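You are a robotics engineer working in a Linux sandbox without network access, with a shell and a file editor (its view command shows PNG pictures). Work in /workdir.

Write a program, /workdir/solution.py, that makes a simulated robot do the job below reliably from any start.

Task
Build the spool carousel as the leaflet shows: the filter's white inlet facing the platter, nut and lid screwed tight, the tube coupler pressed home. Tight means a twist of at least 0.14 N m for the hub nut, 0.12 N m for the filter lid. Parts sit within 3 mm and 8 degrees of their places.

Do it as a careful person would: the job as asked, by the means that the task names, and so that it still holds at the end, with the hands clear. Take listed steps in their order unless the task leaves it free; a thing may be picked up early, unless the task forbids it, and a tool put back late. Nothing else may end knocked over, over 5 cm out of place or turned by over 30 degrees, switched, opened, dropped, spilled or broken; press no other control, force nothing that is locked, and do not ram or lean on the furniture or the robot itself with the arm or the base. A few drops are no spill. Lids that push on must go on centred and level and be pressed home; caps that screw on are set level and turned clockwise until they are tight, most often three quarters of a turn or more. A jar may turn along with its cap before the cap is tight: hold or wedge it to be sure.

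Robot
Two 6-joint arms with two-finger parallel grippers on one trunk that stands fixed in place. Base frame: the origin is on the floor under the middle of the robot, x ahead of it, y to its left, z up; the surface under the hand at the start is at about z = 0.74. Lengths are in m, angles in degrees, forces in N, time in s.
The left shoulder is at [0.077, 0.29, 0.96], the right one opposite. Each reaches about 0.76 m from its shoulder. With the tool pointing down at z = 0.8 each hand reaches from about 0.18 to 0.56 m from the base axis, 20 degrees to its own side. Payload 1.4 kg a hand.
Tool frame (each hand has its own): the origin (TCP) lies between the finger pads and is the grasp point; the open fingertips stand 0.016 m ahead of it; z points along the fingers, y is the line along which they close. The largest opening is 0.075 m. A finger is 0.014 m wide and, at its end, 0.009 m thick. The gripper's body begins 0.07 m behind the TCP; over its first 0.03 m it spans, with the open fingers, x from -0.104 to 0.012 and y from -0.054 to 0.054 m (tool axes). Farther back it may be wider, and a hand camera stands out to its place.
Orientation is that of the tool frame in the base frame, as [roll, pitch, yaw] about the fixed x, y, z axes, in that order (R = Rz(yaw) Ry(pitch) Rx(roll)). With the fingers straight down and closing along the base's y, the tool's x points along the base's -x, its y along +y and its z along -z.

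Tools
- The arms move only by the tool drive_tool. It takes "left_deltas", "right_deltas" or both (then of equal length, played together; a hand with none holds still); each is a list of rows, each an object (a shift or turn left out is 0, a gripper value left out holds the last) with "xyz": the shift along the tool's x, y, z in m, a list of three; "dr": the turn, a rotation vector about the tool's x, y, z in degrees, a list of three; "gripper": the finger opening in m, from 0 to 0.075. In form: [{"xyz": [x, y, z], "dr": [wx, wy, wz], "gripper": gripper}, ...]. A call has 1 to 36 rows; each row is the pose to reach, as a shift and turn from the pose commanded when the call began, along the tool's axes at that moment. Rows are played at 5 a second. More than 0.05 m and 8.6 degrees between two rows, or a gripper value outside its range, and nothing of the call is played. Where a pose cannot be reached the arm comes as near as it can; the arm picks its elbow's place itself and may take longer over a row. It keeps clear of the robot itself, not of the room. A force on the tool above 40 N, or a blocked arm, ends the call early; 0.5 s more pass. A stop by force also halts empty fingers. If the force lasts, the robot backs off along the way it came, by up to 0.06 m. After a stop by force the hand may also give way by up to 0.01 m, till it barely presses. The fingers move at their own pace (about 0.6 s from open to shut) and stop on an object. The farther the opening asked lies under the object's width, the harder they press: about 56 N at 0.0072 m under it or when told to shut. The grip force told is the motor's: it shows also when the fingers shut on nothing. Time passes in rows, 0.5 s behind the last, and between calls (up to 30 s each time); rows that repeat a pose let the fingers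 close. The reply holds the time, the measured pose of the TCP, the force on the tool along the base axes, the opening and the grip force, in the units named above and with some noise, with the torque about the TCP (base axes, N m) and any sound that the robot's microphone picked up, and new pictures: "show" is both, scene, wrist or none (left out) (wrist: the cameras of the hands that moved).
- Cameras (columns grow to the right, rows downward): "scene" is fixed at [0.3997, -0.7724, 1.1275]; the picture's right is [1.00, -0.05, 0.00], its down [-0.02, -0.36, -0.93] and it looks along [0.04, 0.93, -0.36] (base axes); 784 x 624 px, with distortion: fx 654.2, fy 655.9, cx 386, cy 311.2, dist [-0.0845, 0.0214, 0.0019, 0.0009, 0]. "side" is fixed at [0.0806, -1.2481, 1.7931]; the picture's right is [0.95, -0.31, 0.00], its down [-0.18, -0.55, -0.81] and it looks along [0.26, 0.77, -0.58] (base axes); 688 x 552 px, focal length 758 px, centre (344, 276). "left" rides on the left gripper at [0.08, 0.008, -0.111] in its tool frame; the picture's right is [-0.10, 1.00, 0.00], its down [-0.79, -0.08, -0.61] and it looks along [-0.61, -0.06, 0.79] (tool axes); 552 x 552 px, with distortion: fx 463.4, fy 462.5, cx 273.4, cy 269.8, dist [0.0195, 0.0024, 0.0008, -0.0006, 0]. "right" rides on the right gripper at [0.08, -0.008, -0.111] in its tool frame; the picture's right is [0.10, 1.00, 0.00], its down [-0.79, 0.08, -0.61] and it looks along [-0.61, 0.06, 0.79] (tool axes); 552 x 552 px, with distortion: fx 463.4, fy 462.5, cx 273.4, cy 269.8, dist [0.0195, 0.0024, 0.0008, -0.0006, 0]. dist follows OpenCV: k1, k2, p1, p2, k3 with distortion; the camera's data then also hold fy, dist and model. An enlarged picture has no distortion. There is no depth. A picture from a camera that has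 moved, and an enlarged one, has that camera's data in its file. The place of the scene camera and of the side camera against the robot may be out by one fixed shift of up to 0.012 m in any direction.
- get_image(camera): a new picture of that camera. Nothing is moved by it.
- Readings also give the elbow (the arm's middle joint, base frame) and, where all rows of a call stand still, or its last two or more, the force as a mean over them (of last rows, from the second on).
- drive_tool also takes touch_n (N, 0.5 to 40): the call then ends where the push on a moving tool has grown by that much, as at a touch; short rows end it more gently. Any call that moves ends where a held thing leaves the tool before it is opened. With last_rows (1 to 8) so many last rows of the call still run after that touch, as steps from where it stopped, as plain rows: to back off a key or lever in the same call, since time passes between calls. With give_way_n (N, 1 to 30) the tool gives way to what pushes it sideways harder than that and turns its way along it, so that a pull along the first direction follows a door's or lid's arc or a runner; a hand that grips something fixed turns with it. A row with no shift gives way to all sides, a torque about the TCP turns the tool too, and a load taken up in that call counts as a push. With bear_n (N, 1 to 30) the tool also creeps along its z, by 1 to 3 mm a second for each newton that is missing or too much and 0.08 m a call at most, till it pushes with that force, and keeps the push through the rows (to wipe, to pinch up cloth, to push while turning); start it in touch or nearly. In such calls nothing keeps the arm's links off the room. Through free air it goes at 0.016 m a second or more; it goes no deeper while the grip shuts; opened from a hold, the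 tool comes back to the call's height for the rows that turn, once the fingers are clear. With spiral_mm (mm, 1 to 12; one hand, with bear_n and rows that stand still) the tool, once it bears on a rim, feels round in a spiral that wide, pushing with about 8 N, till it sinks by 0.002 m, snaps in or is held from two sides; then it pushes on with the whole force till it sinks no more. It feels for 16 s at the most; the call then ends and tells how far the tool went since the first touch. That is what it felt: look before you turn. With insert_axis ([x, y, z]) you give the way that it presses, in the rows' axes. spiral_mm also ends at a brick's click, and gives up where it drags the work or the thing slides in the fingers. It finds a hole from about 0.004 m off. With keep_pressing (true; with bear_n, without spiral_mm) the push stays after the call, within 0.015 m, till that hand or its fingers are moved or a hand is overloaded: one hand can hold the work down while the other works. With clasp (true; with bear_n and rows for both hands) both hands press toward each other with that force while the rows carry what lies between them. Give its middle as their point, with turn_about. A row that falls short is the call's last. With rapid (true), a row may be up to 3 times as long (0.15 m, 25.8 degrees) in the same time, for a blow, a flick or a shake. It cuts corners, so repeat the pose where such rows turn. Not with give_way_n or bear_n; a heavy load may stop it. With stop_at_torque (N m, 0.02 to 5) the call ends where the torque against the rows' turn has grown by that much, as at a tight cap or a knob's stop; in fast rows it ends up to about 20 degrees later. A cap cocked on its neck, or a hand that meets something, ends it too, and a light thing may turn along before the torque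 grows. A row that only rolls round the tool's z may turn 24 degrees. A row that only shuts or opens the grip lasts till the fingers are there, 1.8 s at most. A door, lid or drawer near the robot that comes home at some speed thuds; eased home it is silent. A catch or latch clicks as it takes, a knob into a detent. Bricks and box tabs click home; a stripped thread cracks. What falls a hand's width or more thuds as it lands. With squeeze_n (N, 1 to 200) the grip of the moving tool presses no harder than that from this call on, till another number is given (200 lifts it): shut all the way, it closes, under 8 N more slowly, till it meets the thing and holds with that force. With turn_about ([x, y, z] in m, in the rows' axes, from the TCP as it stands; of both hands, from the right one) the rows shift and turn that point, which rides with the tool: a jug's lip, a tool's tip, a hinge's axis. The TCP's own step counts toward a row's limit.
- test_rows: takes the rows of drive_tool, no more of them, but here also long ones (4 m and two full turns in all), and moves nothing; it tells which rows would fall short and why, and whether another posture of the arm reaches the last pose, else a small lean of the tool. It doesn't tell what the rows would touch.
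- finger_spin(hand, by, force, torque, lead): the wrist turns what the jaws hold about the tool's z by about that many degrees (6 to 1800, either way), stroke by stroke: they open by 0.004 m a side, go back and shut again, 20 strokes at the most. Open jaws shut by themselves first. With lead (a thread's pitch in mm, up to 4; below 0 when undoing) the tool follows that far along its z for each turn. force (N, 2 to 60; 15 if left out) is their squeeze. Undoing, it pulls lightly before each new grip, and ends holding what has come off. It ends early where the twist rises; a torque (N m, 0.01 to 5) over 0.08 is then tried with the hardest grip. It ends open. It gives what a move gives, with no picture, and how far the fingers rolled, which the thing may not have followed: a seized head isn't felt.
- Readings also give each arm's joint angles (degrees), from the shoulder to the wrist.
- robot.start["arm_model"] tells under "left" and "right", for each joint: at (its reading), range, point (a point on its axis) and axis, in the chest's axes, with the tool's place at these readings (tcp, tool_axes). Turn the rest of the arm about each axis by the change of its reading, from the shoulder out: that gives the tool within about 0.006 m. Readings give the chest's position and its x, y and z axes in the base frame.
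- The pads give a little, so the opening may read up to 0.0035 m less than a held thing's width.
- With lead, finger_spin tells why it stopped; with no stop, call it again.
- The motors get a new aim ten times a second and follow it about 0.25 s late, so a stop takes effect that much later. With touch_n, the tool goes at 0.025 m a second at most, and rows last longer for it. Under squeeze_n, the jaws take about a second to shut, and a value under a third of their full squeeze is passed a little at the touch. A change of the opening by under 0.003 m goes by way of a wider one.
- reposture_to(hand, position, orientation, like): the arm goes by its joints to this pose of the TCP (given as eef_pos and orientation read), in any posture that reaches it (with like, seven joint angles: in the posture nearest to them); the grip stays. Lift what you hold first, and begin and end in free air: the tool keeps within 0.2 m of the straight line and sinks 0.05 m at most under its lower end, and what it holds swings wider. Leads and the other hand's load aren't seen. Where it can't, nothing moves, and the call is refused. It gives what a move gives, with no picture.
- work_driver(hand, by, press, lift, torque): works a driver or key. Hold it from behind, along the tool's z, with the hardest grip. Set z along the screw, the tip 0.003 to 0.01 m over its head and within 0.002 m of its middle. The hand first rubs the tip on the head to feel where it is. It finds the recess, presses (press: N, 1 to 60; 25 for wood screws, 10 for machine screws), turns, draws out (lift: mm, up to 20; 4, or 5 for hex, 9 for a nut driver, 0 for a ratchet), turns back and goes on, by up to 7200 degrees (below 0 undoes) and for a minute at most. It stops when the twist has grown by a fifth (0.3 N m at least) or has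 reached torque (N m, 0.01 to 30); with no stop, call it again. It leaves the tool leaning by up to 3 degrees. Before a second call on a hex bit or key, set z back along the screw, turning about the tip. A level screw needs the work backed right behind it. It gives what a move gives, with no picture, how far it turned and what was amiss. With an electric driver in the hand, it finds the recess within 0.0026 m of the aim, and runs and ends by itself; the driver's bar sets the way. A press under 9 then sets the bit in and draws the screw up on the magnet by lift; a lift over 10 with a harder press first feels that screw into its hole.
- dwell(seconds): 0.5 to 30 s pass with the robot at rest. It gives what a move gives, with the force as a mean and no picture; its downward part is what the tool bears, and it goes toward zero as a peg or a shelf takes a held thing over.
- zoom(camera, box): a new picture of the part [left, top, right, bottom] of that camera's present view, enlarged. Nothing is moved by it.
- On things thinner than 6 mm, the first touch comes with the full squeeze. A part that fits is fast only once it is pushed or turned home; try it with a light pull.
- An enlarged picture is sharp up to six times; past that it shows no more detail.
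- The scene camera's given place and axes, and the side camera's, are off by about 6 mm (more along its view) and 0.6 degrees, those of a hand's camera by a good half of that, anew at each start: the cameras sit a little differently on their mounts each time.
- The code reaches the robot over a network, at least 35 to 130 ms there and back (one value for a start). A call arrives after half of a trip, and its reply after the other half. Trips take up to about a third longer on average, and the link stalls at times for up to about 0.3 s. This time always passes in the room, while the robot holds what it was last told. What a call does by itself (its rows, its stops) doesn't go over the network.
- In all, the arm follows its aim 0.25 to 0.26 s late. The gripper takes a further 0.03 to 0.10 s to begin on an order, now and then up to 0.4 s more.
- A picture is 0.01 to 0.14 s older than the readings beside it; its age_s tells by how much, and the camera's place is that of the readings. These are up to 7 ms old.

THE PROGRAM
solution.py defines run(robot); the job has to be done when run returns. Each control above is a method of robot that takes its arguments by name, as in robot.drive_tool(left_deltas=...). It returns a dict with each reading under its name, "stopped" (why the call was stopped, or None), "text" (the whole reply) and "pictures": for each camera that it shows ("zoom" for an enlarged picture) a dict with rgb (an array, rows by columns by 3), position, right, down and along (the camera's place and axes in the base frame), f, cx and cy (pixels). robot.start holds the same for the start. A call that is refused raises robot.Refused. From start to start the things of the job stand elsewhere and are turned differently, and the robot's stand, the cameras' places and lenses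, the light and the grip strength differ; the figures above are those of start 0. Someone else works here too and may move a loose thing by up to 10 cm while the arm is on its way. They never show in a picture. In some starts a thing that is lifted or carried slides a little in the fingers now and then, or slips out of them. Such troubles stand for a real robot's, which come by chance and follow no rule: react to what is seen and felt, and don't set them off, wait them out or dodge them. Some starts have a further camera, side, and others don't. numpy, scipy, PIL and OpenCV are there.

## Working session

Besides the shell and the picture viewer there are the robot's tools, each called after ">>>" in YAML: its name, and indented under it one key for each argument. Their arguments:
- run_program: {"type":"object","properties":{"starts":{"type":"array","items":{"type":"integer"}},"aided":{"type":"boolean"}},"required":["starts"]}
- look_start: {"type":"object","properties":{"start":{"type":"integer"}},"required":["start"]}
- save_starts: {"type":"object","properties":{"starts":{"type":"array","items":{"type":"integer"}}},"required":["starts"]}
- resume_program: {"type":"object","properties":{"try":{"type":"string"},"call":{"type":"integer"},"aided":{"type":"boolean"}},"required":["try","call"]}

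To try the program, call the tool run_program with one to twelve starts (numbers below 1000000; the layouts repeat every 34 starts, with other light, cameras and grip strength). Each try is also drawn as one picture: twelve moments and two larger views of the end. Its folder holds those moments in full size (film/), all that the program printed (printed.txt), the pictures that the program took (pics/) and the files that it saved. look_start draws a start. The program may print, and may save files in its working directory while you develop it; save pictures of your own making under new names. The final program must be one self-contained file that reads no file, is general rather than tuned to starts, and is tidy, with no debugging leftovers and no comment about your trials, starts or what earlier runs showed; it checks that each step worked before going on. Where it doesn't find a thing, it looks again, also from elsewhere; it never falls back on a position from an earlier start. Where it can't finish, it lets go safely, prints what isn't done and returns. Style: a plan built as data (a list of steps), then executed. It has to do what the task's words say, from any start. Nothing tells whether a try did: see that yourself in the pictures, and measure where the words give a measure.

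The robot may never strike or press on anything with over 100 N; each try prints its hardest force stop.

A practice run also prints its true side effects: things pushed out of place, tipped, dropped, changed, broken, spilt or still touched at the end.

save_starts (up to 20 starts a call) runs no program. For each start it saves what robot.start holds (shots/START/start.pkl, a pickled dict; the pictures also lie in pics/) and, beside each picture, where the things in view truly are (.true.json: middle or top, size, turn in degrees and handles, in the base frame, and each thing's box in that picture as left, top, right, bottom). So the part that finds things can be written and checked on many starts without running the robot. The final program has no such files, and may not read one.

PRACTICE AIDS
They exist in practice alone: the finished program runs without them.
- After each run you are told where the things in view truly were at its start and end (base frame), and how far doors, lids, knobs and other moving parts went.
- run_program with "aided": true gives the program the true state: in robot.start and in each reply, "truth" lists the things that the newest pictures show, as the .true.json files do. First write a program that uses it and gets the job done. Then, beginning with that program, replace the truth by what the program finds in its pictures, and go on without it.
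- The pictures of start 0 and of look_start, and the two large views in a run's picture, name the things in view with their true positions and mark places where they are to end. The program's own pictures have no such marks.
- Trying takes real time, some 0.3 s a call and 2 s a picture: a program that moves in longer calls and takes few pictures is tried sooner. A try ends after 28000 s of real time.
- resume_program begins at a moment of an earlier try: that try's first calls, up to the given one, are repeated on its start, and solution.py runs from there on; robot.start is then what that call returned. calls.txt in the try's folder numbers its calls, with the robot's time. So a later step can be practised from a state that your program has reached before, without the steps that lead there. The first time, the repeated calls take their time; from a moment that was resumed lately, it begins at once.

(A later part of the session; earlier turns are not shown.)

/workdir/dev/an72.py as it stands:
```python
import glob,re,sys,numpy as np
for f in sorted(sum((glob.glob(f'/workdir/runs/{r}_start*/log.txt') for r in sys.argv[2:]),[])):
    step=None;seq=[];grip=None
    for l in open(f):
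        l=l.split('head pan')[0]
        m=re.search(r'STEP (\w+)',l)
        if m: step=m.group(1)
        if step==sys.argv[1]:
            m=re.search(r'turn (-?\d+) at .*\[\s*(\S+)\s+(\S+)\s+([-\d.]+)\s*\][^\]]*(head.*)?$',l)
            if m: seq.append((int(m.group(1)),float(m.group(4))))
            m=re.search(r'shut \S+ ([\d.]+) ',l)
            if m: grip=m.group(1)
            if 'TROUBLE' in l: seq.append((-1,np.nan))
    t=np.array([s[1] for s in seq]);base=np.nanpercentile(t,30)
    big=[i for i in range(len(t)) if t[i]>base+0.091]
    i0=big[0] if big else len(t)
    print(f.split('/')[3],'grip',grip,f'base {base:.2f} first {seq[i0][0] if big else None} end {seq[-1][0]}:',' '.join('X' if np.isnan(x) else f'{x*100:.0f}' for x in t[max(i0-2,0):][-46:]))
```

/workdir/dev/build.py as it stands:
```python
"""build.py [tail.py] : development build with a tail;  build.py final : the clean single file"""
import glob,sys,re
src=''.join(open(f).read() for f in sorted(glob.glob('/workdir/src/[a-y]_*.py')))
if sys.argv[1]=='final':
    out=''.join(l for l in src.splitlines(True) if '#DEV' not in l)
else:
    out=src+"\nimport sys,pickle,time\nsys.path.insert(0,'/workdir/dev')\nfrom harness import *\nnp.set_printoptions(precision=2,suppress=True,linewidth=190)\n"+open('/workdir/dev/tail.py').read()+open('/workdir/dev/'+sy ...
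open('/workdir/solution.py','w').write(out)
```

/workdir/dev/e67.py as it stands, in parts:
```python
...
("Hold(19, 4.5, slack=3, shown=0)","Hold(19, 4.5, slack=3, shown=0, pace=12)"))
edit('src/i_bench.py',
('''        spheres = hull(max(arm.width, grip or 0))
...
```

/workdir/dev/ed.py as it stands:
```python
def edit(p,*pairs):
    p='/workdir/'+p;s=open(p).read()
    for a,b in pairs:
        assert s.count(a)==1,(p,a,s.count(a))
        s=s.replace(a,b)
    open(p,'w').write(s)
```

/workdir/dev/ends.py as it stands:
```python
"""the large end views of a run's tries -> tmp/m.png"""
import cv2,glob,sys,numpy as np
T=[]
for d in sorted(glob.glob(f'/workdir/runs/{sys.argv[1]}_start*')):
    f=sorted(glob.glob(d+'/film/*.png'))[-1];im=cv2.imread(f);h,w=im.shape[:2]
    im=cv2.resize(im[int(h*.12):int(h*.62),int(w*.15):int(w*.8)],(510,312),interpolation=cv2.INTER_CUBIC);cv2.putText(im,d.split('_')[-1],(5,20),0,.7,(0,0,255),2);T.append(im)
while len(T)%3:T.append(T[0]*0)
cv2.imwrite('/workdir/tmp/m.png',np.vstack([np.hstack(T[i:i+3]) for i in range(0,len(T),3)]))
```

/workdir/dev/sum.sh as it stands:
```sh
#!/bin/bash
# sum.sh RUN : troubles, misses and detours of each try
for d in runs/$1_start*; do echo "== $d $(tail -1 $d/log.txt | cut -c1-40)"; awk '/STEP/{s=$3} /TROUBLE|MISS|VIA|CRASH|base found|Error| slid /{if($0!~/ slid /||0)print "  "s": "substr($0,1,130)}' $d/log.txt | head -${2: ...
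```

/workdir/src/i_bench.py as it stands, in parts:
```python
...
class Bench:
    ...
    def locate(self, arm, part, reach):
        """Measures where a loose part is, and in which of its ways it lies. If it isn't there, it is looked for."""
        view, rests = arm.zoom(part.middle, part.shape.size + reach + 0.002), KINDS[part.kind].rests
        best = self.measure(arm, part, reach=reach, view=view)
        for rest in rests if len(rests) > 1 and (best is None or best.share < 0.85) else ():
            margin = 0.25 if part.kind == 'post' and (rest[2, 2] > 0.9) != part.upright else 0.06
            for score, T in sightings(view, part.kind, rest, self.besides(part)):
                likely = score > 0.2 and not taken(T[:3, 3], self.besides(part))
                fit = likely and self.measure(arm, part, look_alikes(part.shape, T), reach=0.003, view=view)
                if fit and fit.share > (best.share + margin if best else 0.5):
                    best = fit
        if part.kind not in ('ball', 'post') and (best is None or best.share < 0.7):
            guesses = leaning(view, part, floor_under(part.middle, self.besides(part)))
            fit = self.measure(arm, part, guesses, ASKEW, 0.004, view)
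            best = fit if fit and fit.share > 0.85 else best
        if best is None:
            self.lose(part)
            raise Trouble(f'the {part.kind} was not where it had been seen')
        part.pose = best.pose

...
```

>>> run_program:
  starts: [126,127,128,129,130,131,132,133]

```text
start 126: the program ran to its end; ended at 1290 s after 636 calls; force stops 0; side effects: none; picture: runs/043_start126/film.png
truly, at the start (base frame, m): carousel base middle [0.314, 0.064, 0.773], turned -90.0 degrees; ball cage middle [0.269, 0.291, 0.749], turned 2.0 degrees; steel ball middle [0.559, -0.008, 0.749], turned -130.0 degrees; steel ball middle [0.208, 0.202, 0.749], turned -117.0 degrees; steel ball middle [0.378, 0.216, 0.749], turned 109.0 degrees; steel ball middle [0.343, -0.176, 0.749], turned -11.0 degrees; steel ball middle [0.48, -0.189, 0.749], turned -132.0 degrees; steel ball middle [0.522, -0.148, 0.749], turned 126.0 degrees; spool platter middle [0.414, 0.321, 0.753], turned 7.0 degrees; ball bearing middle [0.512, 0.18, 0.759], turned -89.0 degrees; hub adapter middle [0.277, -0.153, 0.751], turned -62.0 degrees; brass washer middle [0.513, 0.125, 0.757], turned -89.0 degrees; filter post middle [0.513, 0.065, 0.786], turned -89.0 degrees; filter housing middle [0.372, -0.299, 0.759], turned -87.0 degrees; felt wiper middle [0.548, 0.085, 0.752], turned 141.0 degrees; hub nut middle [0.293, -0.322, 0.746], turned 133.0 degrees
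truly, at the end (base frame, m): carousel base middle [0.314, 0.064, 0.773], turned -90.0 degrees; ball cage middle [0.315, 0.098, 0.755], turned -40.0 degrees; steel ball middle [0.308, 0.057, 0.755], turned -151.0 degrees; steel ball middle [0.322, 0.14, 0.755], turned -47.0 degrees; steel ball middle [0.347, 0.071, 0.755], turned 97.0 degrees; steel ball middle [0.355, 0.113, 0.755], turned -72.0 degrees; steel ball middle [0.283, 0.125, 0.755], turned -42.0 degrees; steel ball middle [0.275, 0.084, 0.755], turned 129.0 degrees; spool platter middle [0.315, 0.098, 0.778], turned -35.0 degrees; ball bearing middle [0.315, 0.098, 0.787], turned -111.0 degrees; hub adapter middle [0.314, 0.098, 0.78], turned -129.0 degrees; brass washer middle [0.315, 0.098, 0.792], turned 174.0 degrees; filter post middle [0.314, -0.022, 0.786], turned 180.0 degrees; filter housing middle [0.314, -0.018, 0.831], turned -90.0 degrees; felt wiper middle [0.314, -0.022, 0.839], turned 109.0 degrees; hub nut middle [0.315, 0.098, 0.8], turned 160.0 degrees
The carousel is built.

start 127: the program ran to its end; ended at 1149 s after 616 calls; force stops 0; side effects: none; picture: runs/043_start127/film.png
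truly, at the start (base frame, m): carousel base middle [0.315, 0.131, 0.773], turned -90.0 degrees; ball cage middle [0.259, 0.38, 0.749], turned -113.0 degrees; steel ball middle [0.333, 0.271, 0.749], turned 25.0 degrees; steel ball middle [0.262, -0.02, 0.749], turned 117.0 degrees; steel ball middle [0.565, 0.325, 0.749], turned 55.0 degrees; steel ball middle [0.384, -0.053, 0.749], turned 24.0 degrees; steel ball middle [0.478, -0.052, 0.749], turned 22.0 degrees; steel ball middle [0.4, 0.293, 0.749], turned -16.0 degrees; spool platter middle [0.436, 0.415, 0.753], turned -100.0 degrees; ball bearing middle [0.516, 0.255, 0.759], turned -90.0 degrees; hub adapter middle [0.489, -0.177, 0.751], turned 141.0 degrees; brass washer middle [0.516, 0.2, 0.757], turned -90.0 degrees; filter post middle [0.516, 0.14, 0.786], turned -90.0 degrees; filter housing middle [0.285, -0.089, 0.759], turned -95.0 degrees; felt wiper middle [0.422, 0.1, 0.749], turned -46.0 degrees; hub nut middle [0.433, -0.053, 0.746], turned 70.0 degrees
truly, at the end (base frame, m): carousel base middle [0.315, 0.131, 0.773], turned -90.0 degrees; ball cage middle [0.315, 0.165, 0.755], turned -179.0 degrees; steel ball middle [0.357, 0.167, 0.755], turned 7.0 degrees; steel ball middle [0.335, 0.202, 0.755], turned -145.0 degrees; steel ball middle [0.274, 0.164, 0.755], turned -52.0 degrees; steel ball middle [0.293, 0.201, 0.755], turned 141.0 degrees; steel ball middle [0.295, 0.129, 0.755], turned -1.0 degrees; steel ball middle [0.337, 0.13, 0.755], turned -38.0 degrees; spool platter middle [0.315, 0.165, 0.778], turned -144.0 degrees; ball bearing middle [0.315, 0.165, 0.787], turned -80.0 degrees; hub adapter middle [0.315, 0.165, 0.78], turned -19.0 degrees; brass washer middle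 [0.315, 0.166, 0.792], turned -161.0 degrees; filter post middle [0.315, 0.045, 0.786], turned 89.0 degrees; filter housing middle [0.315, 0.049, 0.831], turned -92.0 degrees; felt wiper middle [0.315, 0.046, 0.839], turned -70.0 degrees; hub nut middle [0.315, 0.165, 0.8], turned -127.0 degrees
The carousel is built.

start 128: the program ran to its end; ended at 1252 s after 632 calls; force stops 0; side effects: none; picture: runs/043_start128/film.png
truly, at the start (base frame, m): carousel base middle [0.302, 0.074, 0.773], turned 100.0 degrees; ball cage middle [0.267, 0.338, 0.749], turned -104.0 degrees; steel ball middle [0.523, 0.266, 0.749], turned 157.0 degrees; steel ball middle [0.402, -0.177, 0.749], turned 114.0 degrees; steel ball middle [0.39, -0.113, 0.749], turned -16.0 degrees; steel ball middle [0.37, 0.319, 0.749], turned 177.0 degrees; steel ball middle [0.4, 0.229, 0.749], turned 94.0 degrees; steel ball middle [0.516, 0.011, 0.755], turned 121.0 degrees; spool platter middle [0.494, 0.408, 0.753], turned 70.0 degrees; ball bearing middle [0.516, 0.205, 0.759], turned -90.0 degrees; hub adapter middle [0.259, -0.128, 0.751], turned -113.0 degrees; brass washer middle [0.516, 0.15, 0.757], turned -90.0 degrees; filter post middle [0.516, 0.09, 0.786], turned -90.0 degrees; filter housing middle [0.325, -0.206, 0.759], turned 71.0 degrees; felt wiper middle [0.562, 0.084, 0.749], turned 171.0 degrees; hub nut middle [0.474, -0.115, 0.746], turned -6.0 degrees
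truly, at the end (base frame, m): carousel base middle [0.302, 0.074, 0.773], turned 100.0 degrees; ball cage middle [0.307, 0.04, 0.755], turned 168.0 degrees; steel ball middle [0.336, 0.072, 0.755], turned 165.0 degrees; steel ball middle [0.295, 0.081, 0.755], turned -157.0 degrees; steel ball middle [0.267, 0.048, 0.755], turned 61.0 degrees; steel ball middle [0.32, 0.0, 0.755], turned 125.0 degrees; steel ball middle [0.348, 0.031, 0.755], turned 59.0 degrees; steel ball middle [0.279, 0.01, 0.755], turned 106.0 degrees; spool platter middle [0.308, 0.04, 0.778], turned 6.0 degrees; ball bearing middle [0.308, 0.04, 0.787], turned 156.0 degrees; hub adapter middle [0.307, 0.04, 0.78], turned -109.0 degrees; brass washer middle [0.308, 0.041, 0.792], turned 136.0 degrees; filter post middle [0.287, 0.158, 0.786], turned 100.0 degrees; filter housing middle [0.287, 0.155, 0.831], turned 100.0 degrees; felt wiper middle [0.287, 0.158, 0.839], turned 176.0 degrees; hub nut middle [0.308, 0.04, 0.8], turned 72.0 degrees
test hook: coupler cocked on purpose
The carousel is built.

start 129: the program ran to its end; ended at 1236 s after 653 calls; force stops 0; side effects: none; picture: runs/043_start129/film.png
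truly, at the start (base frame, m): carousel base middle [0.245, -0.03, 0.773], turned -87.0 degrees; ball cage middle [0.257, 0.23, 0.749], turned 158.0 degrees; steel ball middle [0.36, 0.178, 0.749], turned 39.0 degrees; steel ball middle [0.329, 0.11, 0.749], turned -83.0 degrees; steel ball middle [0.373, -0.272, 0.749], turned -58.0 degrees; steel ball middle [0.366, 0.015, 0.749], turned -44.0 degrees; steel ball middle [0.476, 0.182, 0.749], turned -42.0 degrees; steel ball middle [0.444, -0.214, 0.749], turned -95.0 degrees; spool platter middle [0.416, 0.285, 0.753], turned 1.0 degrees; ball bearing middle [0.466, 0.105, 0.759], turned -90.0 degrees; hub adapter middle [0.288, -0.245, 0.751], turned 112.0 degrees; brass washer middle [0.466, 0.05, 0.757], turned -90.0 degrees; filter post middle [0.466, -0.01, 0.786], turned -90.0 degrees; filter housing middle [0.198, -0.387, 0.759], turned -134.0 degrees; felt wiper middle [0.513, -0.121, 0.749], turned 90.0 degrees; hub nut middle [0.358, -0.128, 0.746], turned -134.0 degrees
truly, at the end (base frame, m): carousel base middle [0.245, -0.03, 0.773], turned -88.0 degrees; ball cage middle [0.244, 0.003, 0.755], turned 132.0 degrees; steel ball middle [0.286, 0.012, 0.755], turned 14.0 degrees; steel ball middle [0.232, -0.037, 0.755], turned -86.0 degrees; steel ball middle [0.257, 0.044, 0.755], turned 14.0 degrees; steel ball middle [0.203, -0.005, 0.755], turned -77.0 degrees; steel ball middle [0.273, -0.027, 0.755], turned -79.0 degrees; steel ball middle [0.216, 0.035, 0.755], turned -67.0 degrees; spool platter middle [0.244, 0.004, 0.778], turned -54.0 degrees; ball bearing middle [0.244, 0.004, 0.787], turned -143.0 degrees; hub adapter middle [0.244, 0.003, 0.78], turned 172.0 degrees; brass washer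 middle [0.244, 0.003, 0.792], turned 164.0 degrees; filter post middle [0.249, -0.116, 0.786], turned -88.0 degrees; filter housing middle [0.249, -0.112, 0.831], turned -88.0 degrees; felt wiper middle [0.249, -0.116, 0.839], turned 32.0 degrees; hub nut middle [0.244, 0.004, 0.8], turned -74.0 degrees
test hook: coupler cocked on purpose
The carousel is built.

start 130: the program ran to its end; ended at 1219 s after 659 calls; force stops 0; side effects: none; picture: runs/043_start130/film.png
truly, at the start (base frame, m): carousel base middle [0.37, -0.009, 0.773], turned -87.0 degrees; ball cage middle [0.367, 0.197, 0.749], turned -94.0 degrees; steel ball middle [0.278, 0.147, 0.749], turned -44.0 degrees; steel ball middle [0.527, -0.043, 0.755], turned -161.0 degrees; steel ball middle [0.616, 0.182, 0.749], turned 71.0 degrees; steel ball middle [0.537, -0.131, 0.749], turned 30.0 degrees; steel ball middle [0.449, 0.128, 0.749], turned -173.0 degrees; steel ball middle [0.28, -0.237, 0.749], turned 114.0 degrees; spool platter middle [0.528, 0.306, 0.753], turned 144.0 degrees; ball bearing middle [0.566, 0.155, 0.759], turned -90.0 degrees; hub adapter middle [0.531, -0.268, 0.751], turned 145.0 degrees; brass washer middle [0.566, 0.1, 0.757], turned -90.0 degrees; filter post middle [0.566, 0.04, 0.786], turned -90.0 degrees; filter housing middle [0.402, -0.185, 0.759], turned 8.0 degrees; felt wiper middle [0.255, -0.041, 0.749], turned -148.0 degrees; hub nut middle [0.489, -0.192, 0.746], turned -146.0 degrees
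truly, at the end (base frame, m): carousel base middle [0.37, -0.009, 0.773], turned -88.0 degrees; ball cage middle [0.369, 0.025, 0.755], turned -118.0 degrees; steel ball middle [0.412, 0.026, 0.755], turned -46.0 degrees; steel ball middle [0.392, -0.011, 0.755], turned -86.0 degrees; steel ball middle [0.35, -0.012, 0.755], turned 13.0 degrees; steel ball middle [0.327, 0.023, 0.755], turned 144.0 degrees; steel ball middle [0.388, 0.062, 0.755], turned -135.0 degrees; steel ball middle [0.346, 0.061, 0.755], turned 150.0 degrees; spool platter middle [0.369, 0.025, 0.778], turned 99.0 degrees; ball bearing middle [0.369, 0.025, 0.787], turned -141.0 degrees; hub adapter middle [0.369, 0.025, 0.78], turned -174.0 degrees; brass washer middle [0.368, 0.025, 0.792], turned 69.0 degrees; filter post middle [0.374, -0.095, 0.786], turned -179.0 degrees; filter housing middle [0.374, -0.091, 0.831], turned -90.0 degrees; felt wiper middle [0.374, -0.095, 0.839], turned 172.0 degrees; hub nut middle [0.369, 0.025, 0.8], turned -69.0 degrees
The carousel is built.

start 131: the program ran to its end; ended at 1291 s after 678 calls; force stops 0; side effects: none; picture: runs/043_start131/film.png
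truly, at the start (base frame, m): carousel base middle [0.373, 0.154, 0.773], turned -77.0 degrees; ball cage middle [0.34, 0.371, 0.749], turned 33.0 degrees; steel ball middle [0.394, -0.045, 0.749], turned -44.0 degrees; steel ball middle [0.484, 0.354, 0.749], turned -82.0 degrees; steel ball middle [0.345, -0.006, 0.749], turned -57.0 degrees; steel ball middle [0.596, -0.137, 0.749], turned 99.0 degrees; steel ball middle [0.287, -0.051, 0.749], turned -61.0 degrees; steel ball middle [0.456, -0.197, 0.749], turned 102.0 degrees; spool platter middle [0.506, 0.466, 0.753], turned 3.0 degrees; ball bearing middle [0.591, 0.264, 0.759], turned -94.0 degrees; hub adapter middle [0.536, -0.059, 0.751], turned -71.0 degrees; brass washer middle [0.587, 0.209, 0.757], turned -94.0 degrees; filter post middle [0.582, 0.15, 0.786], turned -94.0 degrees; filter housing middle [0.62, -0.064, 0.759], turned -2.0 degrees; felt wiper middle [0.47, -0.11, 0.749], turned 79.0 degrees; hub nut middle [0.469, -0.027, 0.746], turned 54.0 degrees
truly, at the end (base frame, m): carousel base middle [0.373, 0.154, 0.773], turned -77.0 degrees; ball cage middle [0.365, 0.187, 0.755], turned 2.0 degrees; steel ball middle [0.324, 0.186, 0.755], turned -124.0 degrees; steel ball middle [0.407, 0.19, 0.755], turned -24.0 degrees; steel ball middle [0.387, 0.152, 0.755], turned 179.0 degrees; steel ball middle [0.342, 0.222, 0.755], turned 73.0 degrees; steel ball middle [0.346, 0.149, 0.755], turned 44.0 degrees; spool platter middle [0.366, 0.187, 0.778], turned -33.0 degrees; ball bearing middle [0.366, 0.187, 0.787], turned 171.0 degrees; hub adapter middle [0.366, 0.187, 0.78], turned -51.0 degrees; brass washer middle [0.365, 0.187, 0.792], turned 152.0 degrees; filter post middle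 [0.392, 0.07, 0.786], turned -166.0 degrees; filter housing middle [0.391, 0.074, 0.831], turned -76.0 degrees; felt wiper middle [0.392, 0.07, 0.839], turned 82.0 degrees; hub nut middle [0.365, 0.187, 0.8], turned 11.0 degrees; filter lid middle [0.392, 0.07, 0.851], turned 64.0 degrees
test hook: coupler cocked on purpose
The carousel is built.

start 132: the program ran to its end; ended at 1321 s after 697 calls; force stops 0; side effects: none; picture: runs/043_start132/film.png
truly, at the start (base frame, m): carousel base middle [0.365, 0.131, 0.773], turned -90.0 degrees; ball cage middle [0.362, 0.415, 0.749], turned 98.0 degrees; steel ball middle [0.423, -0.024, 0.749], turned -107.0 degrees; steel ball middle [0.302, 0.275, 0.749], turned -5.0 degrees; steel ball middle [0.49, -0.078, 0.749], turned 105.0 degrees; steel ball middle [0.621, -0.134, 0.749], turned 180.0 degrees; steel ball middle [0.371, -0.01, 0.749], turned -81.0 degrees; steel ball middle [0.639, 0.071, 0.749], turned -106.0 degrees; spool platter middle [0.543, 0.432, 0.753], turned -44.0 degrees; ball bearing middle [0.566, 0.255, 0.759], turned -90.0 degrees; hub adapter middle [0.414, -0.145, 0.751], turned 66.0 degrees; brass washer middle [0.566, 0.2, 0.757], turned -90.0 degrees; filter post middle [0.566, 0.14, 0.786], turned -90.0 degrees; filter housing middle [0.552, -0.164, 0.759], turned -18.0 degrees; felt wiper middle [0.346, -0.067, 0.749], turned 162.0 degrees; hub nut middle [0.258, 0.147, 0.746], turned 101.0 degrees
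truly, at the end (base frame, m): carousel base middle [0.365, 0.131, 0.773], turned -90.0 degrees; ball cage middle [0.364, 0.165, 0.755], turned 61.0 degrees; steel ball middle [0.343, 0.201, 0.755], turned 1.0 degrees; steel ball middle [0.405, 0.166, 0.755], turned -15.0 degrees; steel ball middle [0.322, 0.165, 0.755], turned 6.0 degrees; steel ball middle [0.385, 0.129, 0.755], turned -137.0 degrees; steel ball middle [0.385, 0.202, 0.755], turned -39.0 degrees; steel ball middle [0.343, 0.128, 0.755], turned -166.0 degrees; spool platter middle [0.365, 0.165, 0.778], turned -176.0 degrees; ball bearing middle [0.365, 0.165, 0.787], turned 143.0 degrees; hub adapter middle [0.364, 0.165, 0.78], turned 91.0 degrees; brass washer middle [0.365, 0.165, 0.792], turned 158.0 degrees; filter post middle [0.365, 0.045, 0.786], turned -90.0 degrees; filter housing middle [0.365, 0.049, 0.831], turned -89.0 degrees; felt wiper middle [0.365, 0.045, 0.839], turned 174.0 degrees; hub nut middle [0.364, 0.165, 0.8], turned -149.0 degrees
The carousel is built.

start 133: the program ran to its end; ended at 1208 s after 634 calls; force stops 0; side effects: none; picture: runs/043_start133/film.png
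truly, at the start (base frame, m): carousel base middle [0.302, 0.019, 0.773], turned -92.0 degrees; ball cage middle [0.273, 0.304, 0.749], turned 85.0 degrees; steel ball middle [0.278, -0.117, 0.749], turned -81.0 degrees; steel ball middle [0.393, 0.227, 0.749], turned 119.0 degrees; steel ball middle [0.237, 0.161, 0.749], turned -179.0 degrees; steel ball middle [0.438, -0.206, 0.749], turned 77.0 degrees; steel ball middle [0.454, 0.094, 0.755], turned 50.0 degrees; steel ball middle [0.406, -0.136, 0.749], turned 168.0 degrees; spool platter middle [0.511, 0.309, 0.753], turned -150.0 degrees; ball bearing middle [0.52, 0.138, 0.759], turned -86.0 degrees; hub adapter middle [0.432, -0.266, 0.751], turned -171.0 degrees; brass washer middle [0.524, 0.083, 0.757], turned -86.0 degrees; filter post middle [0.528, 0.023, 0.786], turned -86.0 degrees; filter housing middle [0.261, -0.221, 0.759], turned -97.0 degrees; felt wiper middle [0.319, -0.16, 0.749], turned 30.0 degrees; hub nut middle [0.241, -0.291, 0.746], turned -103.0 degrees
truly, at the end (base frame, m): carousel base middle [0.302, 0.019, 0.773], turned -92.0 degrees; ball cage middle [0.303, 0.053, 0.755], turned 28.0 degrees; steel ball middle [0.267, 0.033, 0.755], turned -100.0 degrees; steel ball middle [0.338, 0.031, 0.755], turned 39.0 degrees; steel ball middle [0.34, 0.072, 0.755], turned 128.0 degrees; steel ball middle [0.267, 0.076, 0.755], turned 148.0 degrees; steel ball middle [0.302, 0.011, 0.755], turned 3.0 degrees; steel ball middle [0.304, 0.094, 0.755], turned -158.0 degrees; spool platter middle [0.304, 0.053, 0.778], turned 153.0 degrees; ball bearing middle [0.304, 0.053, 0.787], turned 177.0 degrees; hub adapter middle [0.303, 0.053, 0.78], turned -118.0 degrees; brass washer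 middle [0.303, 0.053, 0.792], turned 152.0 degrees; filter post middle [0.299, -0.067, 0.786], turned 178.0 degrees; filter housing middle [0.299, -0.062, 0.831], turned -92.0 degrees; felt wiper middle [0.298, -0.067, 0.839], turned 50.0 degrees; hub nut middle [0.303, 0.053, 0.8], turned -138.0 degrees
test hook: coupler cocked on purpose
The carousel is built.
```

```bash
cd /workdir; export OMP_NUM_THREADS=1; dev/sum.sh 043 | cut -c1-140; for d in runs/043_*; do echo "== $d"; awk '/STEP coupler/{f=1} f' $d/log.txt | grep -E 'shut|sunk|press|eased|TROUBLE|MISS|cock|measure coupler.*' | awk '/shut/{g=1} g' | cut -c1-110; done | sed -e 's/  */ /g'; python3 dev/ends.py 043
```

```text
== runs/043_start126 [636] END real 2353
  felt: [495] felt left 5.07 at 534 84 770 yaw -8 pitch 24 VIA [ 0.3  -0.18]
== runs/043_start127 [616] END real 2235
== runs/043_start128 [632] END real 2372
  coupler: [609] TROUBLE the coupler has not snapped in
== runs/043_start129 [653] END real 2287
  coupler: [632] TROUBLE the coupler does not sit right
== runs/043_start130 [659] END real 2327
  washer: [305]   MISS
  washer: [312]   MISS
== runs/043_start131 [678] END real 2430
  ball: [168] ball right 4.46 at 582 -143 759 yaw 16 pitch 25 VIA [0.26 0.04]
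  bearing: [269]   MISS
  washer: [297]   MISS
  housing: [490] housing right 3.48 at 610 -71 772 yaw 28 pitch 35 VIA [ 0.38 -0.04]
  coupler: [659] TROUBLE the coupler does not sit right
== runs/043_start132 [697] END real 2408
  ball: [179] ball right 4.83 at 617 -140 758 yaw -3 pitch 35 VIA [ 0.28 -0.04]
  ball: [189] TROUBLE the fingers did not get hold of the ball
  ball: [193] ball right 4.85 at 618 -144 758 yaw 36 pitch 35 VIA [ 0.28 -0.04]
  post: [487]   MISS
  housing: [508] TROUBLE the housing was not where it had been seen
  housing: [512] housing right 3.73 at 604 -97 772 yaw 11 pitch 35 VIA [ 0.4  -0.16]
  coupler: [655] coupler right 4.89 at 606 -42 765 yaw 45 pitch 40 VIA [ 0.3  -0.06]
== runs/043_start133 [634] END real 2205
  coupler: [612] TROUBLE the coupler does not sit right
== runs/043_start126
[620] shut 12.3 54.1 [ 0.08 -0.17 -0.73]
[627] sunk to 3: [0.6 1.63 6.34] [ 1.4 -0.6 3.4] 
[628] press 3 [-0.41 0.59 5.97] [-2.2 -3.4 2.5] 
[629] press 7 [-0.27 -0.43 4.03] [-1.6 -1.3 6.8] 
[630] press 11 [-1.58 -1.7 0.16] [1. 1.6 7.7] heard: snap
[631] press 15 [-0.48 0.15 -1.58] [ 0. -2.1 13.6] 
[632] eased [0.68 0.36 1.51]
[635] measure coupler 0.93 0.73 123 (-0.4 -1.2 2.1 | 1.1 -0.4 -0.1)
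== runs/043_start127
[599] shut 12.4 58.6 [-1.37 0.87 0.85]
[606] sunk to 3: [ 0.25 -0.2 5.42] [ 0.5 -0.2 2.8] 
[607] press 3 [ 0.31 -0.17 5.77] [-0.1 -0.1 1.4] 
[608] press 7 [ 1.16 -0.82 4.58] [ 0.9 -0.8 4.8] 
[609] press 11 [-0.42 1.07 2.25] [-0.6 -0.2 7. ] 
[610] press 15 [ 0.78 -0.11 -2.18] [-2.4 2.3 11.4] heard: snap
[611] press 19 [-0.21 1.02 -2.7 ] [ 1.3 -1.2 17.2] 
[612] eased [-0.97 1.2 -0.71]
[615] measure coupler 0.90 0.62 126 (-0.4 0.2 0.1 | 0.3 0.2 -0.7)
== runs/043_start128
[591] shut 12.4 59.9 [-0.86 -0.27 0.1 ]
[599] sunk to 3: [0.14 0.49 6.06] [-0.5 0.3 2.5] 
[599] TEST: cocking the coupler
[602] cock 5 [ 1.8 -3.65 3.74] 
[603] cock 10 [ 4.36 -6.64 3.45] 
[604] cock 14 [ 6.49 -8.91 2.76] 
[607] measure coupler 0.58 0.62 135 (-0.5 1.9 7.3 | -1.3 -1.3 0.9)
[609] measure coupler 0.58 0.87 131 (0.5 2.8 3.4 | -1.6 -4.3 10.2)
[609] TROUBLE the coupler has not snapped in
[612] measure coupler 0.56 0.87 131 (-0.0 2.6 4.2 | -1.7 -3.7 -0.3)
[616] measure coupler 0.62 0.60 132 (0.1 3.1 -0.0 | 0.0 0.1 -10.2)
[616] measure coupler 0.57 0.00 7 (17.0 -27.7 -107.1 | 0.3 20.3 -0.1)
[619] measure coupler 0.66 0.72 130 (-0.3 0.2 0.1 | 0.1 -0.2 1.5)
[619] measure coupler 0.74 0.50 6 (14.2 -37.9 -107.0 | 4.2 19.1 23.7)
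[622] shut 12.2 59.9 [-0.78 -0.65 -0.12]
[623] press 3 [-0.34 0.03 3.69] [-2. 2.3 1.7] 
[624] press 7 [ 0.93 -0.57 3.24] [-1.6 -0.4 4.7] 
[625] press 11 [ 0.74 -0.83 1.86] [ 1.7 -0.3 8.6] 
[626] press 15 [-1.35 0.08 -0.93] [ 0.6 0.9 11.4] heard: snap
[627] press 19 [-1.67 2.21 -1.8 ] [ 1.6 -1.3 18.9] 
[628] eased [-2.99 3.66 -0.32]
[631] measure coupler 0.97 0.75 130 (-0.3 -0.4 0.8 | -0.9 -0.6 -0.3)
== runs/043_start129
[617] shut 12.2 59.3 [-0.92 -0.34 0.37]
[624] sunk to 3: [-0.88 -1.16 5.35] [0.5 0. 2.7] 
[624] TEST: cocking the coupler
[627] cock 5 [2.96 2.18 3.09] 
[628] cock 10 [5.09 4.18 2.42] 
[629] cock 14 [6.74 5.8 2.19] 
[632] measure coupler 0.96 0.85 131 (-0.3 0.5 4.7 | 2.4 -4.4 2.4)
[632] TROUBLE the coupler does not sit right
[635] measure coupler 0.88 0.89 131 (-0.2 0.5 3.7 | 1.7 -4.1 3.0)
[637] measure coupler 0.56 0.89 129 (0.0 0.1 0.0 | -0.1 -0.2 10.7)
[637] measure coupler 1.00 0.50 5 (30.3 22.4 -106.5 | -29.5 -35.0 -11.7)
[640] measure coupler 0.54 0.87 132 (-0.6 0.1 -0.0 | 0.2 -0.0 -5.9)
[640] measure coupler 0.86 0.00 7 (23.9 33.7 -107.2 | -16.2 -8.9 23.6)
[644] shut 12.2 59.9 [ 0.75 -0.31 -1.05]
[645] press 3 [0.41 0.4 3.5 ] [-2.1 -1.7 1.9] 
[646] press 7 [1.09 0.81 2.3 ] [-2.3 -2.5 5.9] 
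[647] press 11 [ 0.52 0.28 -1.04] [-2.1 -3.2 8.9] heard: snap
[648] press 15 [-1.05 -1.32 -1.62] [ 1.3 0.8 12.7] 
[649] eased [-2.89 -3.15 0.09]
[652] measure coupler 0.94 0.93 132 (-0.6 0.5 0.4 | 0.6 -0.3 -5.9)
== runs/043_start130
[643] shut 12.4 50.5 [-0.45 0.25 0.21]
[650] sunk to 3: [-0.35 0.04 4.54] [2.2 2.1 4.5] 
[651] press 3 [-0.18 0.3 4.91] [3.7 2.5 3.5] 
[652] press 7 [0.29 0.68 2.6 ] [2.2 1.5 7.2] 
[653] press 11 [ 0.3 0.91 -1.55] [-2.7 -0.8 10. ] heard: snap
[654] press 15 [-0.73 -0.09 -2.04] [ 1.7 2.4 14.3] 
[655] eased [-0.71 -0.65 -0.17]
[658] measure coupler 0.96 0.67 127 (-0.3 0.1 1.3 | 0.2 -0.2 -1.3)
== runs/043_start131
[644] shut 12.2 56.2 [-0.42 0.26 0.02]
[651] sunk to 3: [1.07 0.11 3.93] [ 0.7 -0.8 1.9] 
[651] TEST: cocking the coupler
[654] cock 5 [ 2.34 -1.39 1.19] 
[655] cock 10 [ 4.54 -2.45 1.14] 
[656] cock 14 [ 8.01 -4.23 0.92] 
[659] measure coupler 0.85 0.80 131 (-0.7 0.7 3.6 | -3.3 -5.8 0.1)
[659] TROUBLE the coupler does not sit right
[662] measure coupler 0.75 0.68 130 (-1.5 1.4 3.2 | -1.1 -3.4 -1.4)
[664] measure coupler 0.65 0.60 129 (-1.9 1.1 0.1 | 0.2 -0.5 4.2)
[664] measure coupler 0.83 0.00 6 (53.8 -50.1 -105.7 | -29.3 -35.3 -5.8)
[667] measure coupler 0.73 0.72 126 (-0.4 0.4 0.1 | 0.1 -0.3 -2.5)
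[669] shut 11.4 56.5 [-0.02 0.33 0.13]
[670] press 3 [-1.1 0.51 2.28] [-2.6 1.7 1.2] 
[671] press 7 [-0.95 0.72 1.21] [-0.2 0.2 6.1] 
[672] press 11 [-1.34 0.91 -2.35] [ 0.1 -0.2 9.1] heard: snap
[673] press 15 [-4.87 3.64 -3.35] [ 2.3 -1.9 15. ] 
[674] eased [-3.49 2.42 -0.67]
[677] measure coupler 0.89 0.79 126 (-0.7 0.6 1.0 | -0.9 -1.2 3.4)
== runs/043_start132
[665] shut 12.4 52.1 [-0.22 -0.16 0.95]
[676] measure coupler 0.92 0.93 126 (0.1 -0.0 0.1 | -0.2 -0.0 -1.0)
[679] measure coupler 0.94 0.94 126 (-0.8 0.6 -0.0 | -0.0 -0.1 0.1)
[681] shut 11.5 52.6 [ 0.28 -0.34 1.81]
[688] sunk to 3: [-0.47 0. 4.52] [ 1.6 -0.8 3.3] 
[689] press 3 [-0.28 0.18 4.58] [-0.3 0.9 1.9] 
[690] press 7 [-0.41 0.81 1.86] [-2.6 2.8 4.5] 
[691] press 11 [-1.57 1.53 -2.54] [-2.3 2.3 8.1] heard: snap
[692] press 15 [-1.21 1.37 -4.84] [ 1.7 -2.3 12.1] 
[693] eased [-2.17 0.29 -3.71]
[696] measure coupler 0.91 0.72 126 (-0.1 0.3 0.3 | 0.3 0.5 -2.8)
== runs/043_start133
[597] shut 12.4 52.1 [ 1.89 -1.06 1.52]
[604] sunk to 3: [-0.04 -0.5 6.62] [ 3.1 -5.6 1.4] 
[604] TEST: cocking the coupler
[607] cock 5 [ 1.49 -2.65 4.41] 
[608] cock 10 [ 3.01 -5.3 3.88] 
[609] cock 14 [ 5.17 -7.7 3.18] 
[612] measure coupler 0.73 0.64 128 (-1.6 2.2 3.7 | -1.0 -1.3 -0.0)
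[612] TROUBLE the coupler does not sit right
[615] measure coupler 0.71 0.63 129 (-1.7 2.0 3.6 | -1.2 -1.2 0.1)
[619] measure coupler 0.51 0.89 125 (-2.3 4.8 0.0 | -0.2 -0.0 7.4)
[619] measure coupler 0.59 0.97 31 (14.3 35.6 -106.6 | -43.4 13.4 24.5)
[622] measure coupler 0.56 0.76 125 (-0.3 -0.2 -0.0 | 0.0 0.0 -0.8)
[622] measure coupler 0.72 0.92 21 (12.3 37.9 -106.3 | -57.3 -11.3 -22.2)
[624] shut 12.1 51.7 [ 0.01 -0.2 0.87]
[625] press 3 [0.24 2.42 3.17] [2.2 3.8 3.7] 
[626] press 7 [-0.38 0.12 1.93] [2. 4.2 6.3] 
[627] press 11 [1.05 1.89 0.89] [-0.1 -0.2 8. ] 
[628] press 15 [-0.2 0.67 -1.81] [ 1.7 2. 11.8] heard: snap
[629] press 19 [ 1.32 3.76 -3.31] [-2.6 -3.1 18.4] 
[630] eased [ 2.11 2.71 -0.09]
[633] measure coupler 0.90 0.88 128 (-1.2 0.8 2.1 | -0.8 -0.3 -6.9)
```

View /workdir/tmp/m.png

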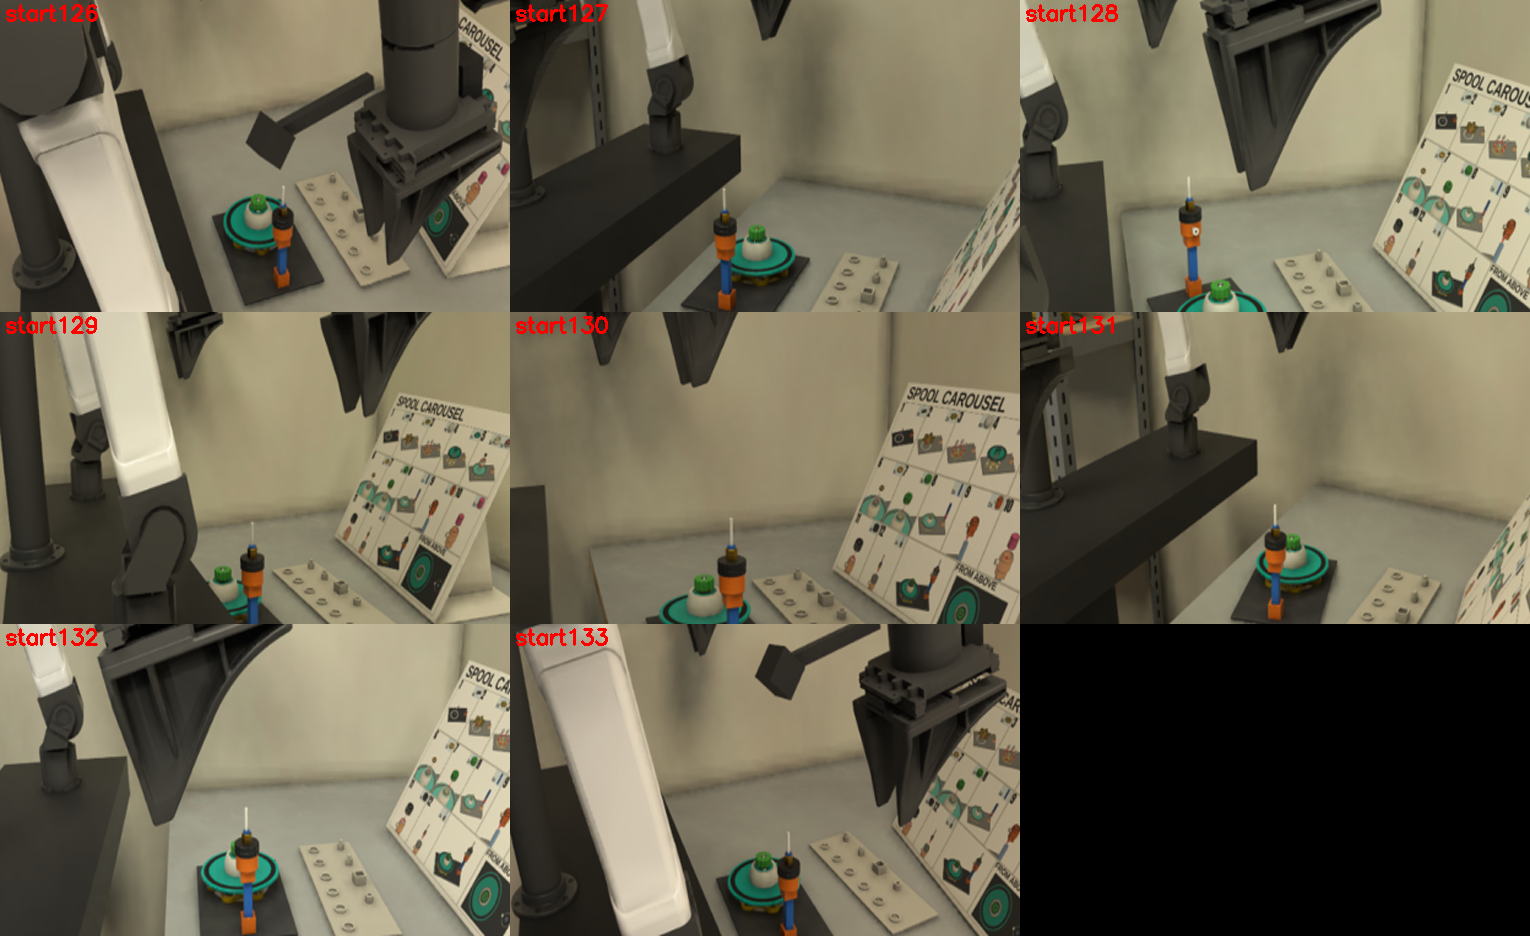

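```bash
cd /workdir; export OMP_NUM_THREADS=1; python3 dev/an72.py nut 043 | cut -c1-200; python3 dev/an72.py lid 043 | cut -c1-200
cat > dev/e69.py <<'E'
from ed import edit
edit('src/i_bench.py',
("            best = fit if fit and fit.share > 0.85 else best\n",
 "            best = fit if fit and fit.share > 0.85 and (best is None or fit.seen > best.seen / 2) else best\n"))
E
PYTHONPATH=$PYTHONPATH:dev python3 dev/e69.py; python3 dev/build.py final && python3 dev/lint.py; grep -n -i -E 'DEV|log\(|show\(|open\(|pickle|start [0-9]|trial' solution.py | head; cp solution.py old/final_044.py; cp -r src old/src_044; head -40 solution.py
```

```text
043_start126 grip 32.5 base 0.06 first 2155 end 2185: 7 12 22 28 22 26 25 25 24 22 25 36 42 34
043_start127 grip 37.7 base 0.05 first 2143 end 2169: 8 3 15 21 23 24 26 30 29 55 51
043_start128 grip 34.5 base 0.06 first 2149 end 2172: 8 10 16 25 32 34 34 41 38 32
043_start129 grip 34.8 base 0.05 first 2155 end 2185: 6 13 22 24 26 26 29 32 29 32 32 39 47 51
043_start130 grip 37.4 base 0.06 first 2152 end 2182: 6 14 21 22 29 30 35 42 30 30 28 35 50 48
043_start131 grip 36.2 base 0.06 first 2154 end 2172: 5 14 25 27 27 28 24 45 41 41
043_start132 grip 36.2 base 0.04 first 2157 end 2175: 11 8 25 23 29 32 25 42 40 41
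043_start133 grip 36.0 base 0.06 first 2148 end 2175: 10 6 22 17 23 26 27 27 27 35 43 59 51
043_start126 grip 26.3 base 0.05 first 723 end 732: 8 10 19 18 22 23 23 25 30 24 29 35 41 23 17 8 5 -1 0
043_start127 grip 22.2 base 0.06 first 733 end 742: 12 13 16 17 17 17 26 25 32 28 33 43 22 11 5 -1 -3
043_start128 grip 22.0 base 0.07 first 742 end 751: 11 14 17 22 24 27 26 29 30 29 38 44 23 14 11 1 -7
043_start129 grip 22.9 base 0.06 first 730 end 742: 10 14 17 22 22 27 28 26 28 27 23 19 38 41 21 13 6 2 0 -3
043_start130 grip 23.7 base 0.07 first 725 end 743: 14 15 18 16 22 22 20 28 20 19 27 29 30 38 42 20 16 6 1 -3
043_start131 grip 22.2 base 0.06 first 729 end 754: 11 11 17 20 21 28 27 24 4 7 16 28 30 40 44 21 13 10 3 -1 -2
043_start132 grip 25.2 base 0.07 first 723 end 735: 12 11 17 20 19 18 28 24 24 27 28 30 34 38 20 15 2 3 -4 -5
043_start133 grip 24.7 base 0.06 first 725 end 731: 8 10 16 15 21 27 28 26 28 29 43 53 31 18 9 8 0 -6
unused def run
unused local edges eye
undefined set()
unused attrs set()
2729 lines 136482 bytes; >120: 60  >130: 0  >140: 0 130
[]
914:    def deviation(self, q, slack):
919:        return self.true.forward(self.q + self.deviation(self.q, self.slack))
931:        return q - self.deviation(q - self.offsets, 0)
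940:        tool = self.true.forward(q + self.deviation(q, slack))
1002:        angles = q + self.deviation(q, 0)
1108:    Gives the base's pose and by how many standard deviations each sighting misses it.
1119:            angles = q + arm.deviation(q, slack)
"""Builds the spool carousel with two soft arms that are guided by their hand cameras.

The arms first calibrate themselves on the carousel's base plate and survey the table. Then the
steps of PLAN are carried out in order: each part is found, picked up, measured in the fingers,
lined up with its place, put there and checked in a fresh picture.

Lengths are in metres and angles in radians unless a name or a docstring says otherwise.
"""
from collections import Counter
from contextlib import suppress
from dataclasses import dataclass, replace
from itertools import combinations, product

import cv2
import numpy as np
from scipy.spatial import ConvexHull
from scipy.spatial.transform import Rotation

MM = 1e-3
DEG = np.pi / 180
TABLE = 0.74
UP = np.array([0.0, 0.0, 1.0])


class Trouble(Exception):
    """Something did not go as it should; the step may be tried again."""


# ---------------------------------------------------------------------------------------------
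# Poses
# ---------------------------------------------------------------------------------------------

def rot(vector):
    """Rotation matrix of a rotation vector."""
    return cv2.Rodrigues(np.array(vector, float))[0]


def rotvec(R):
    return Rotation.from_matrix(R[:3, :3]).as_rotvec()
```

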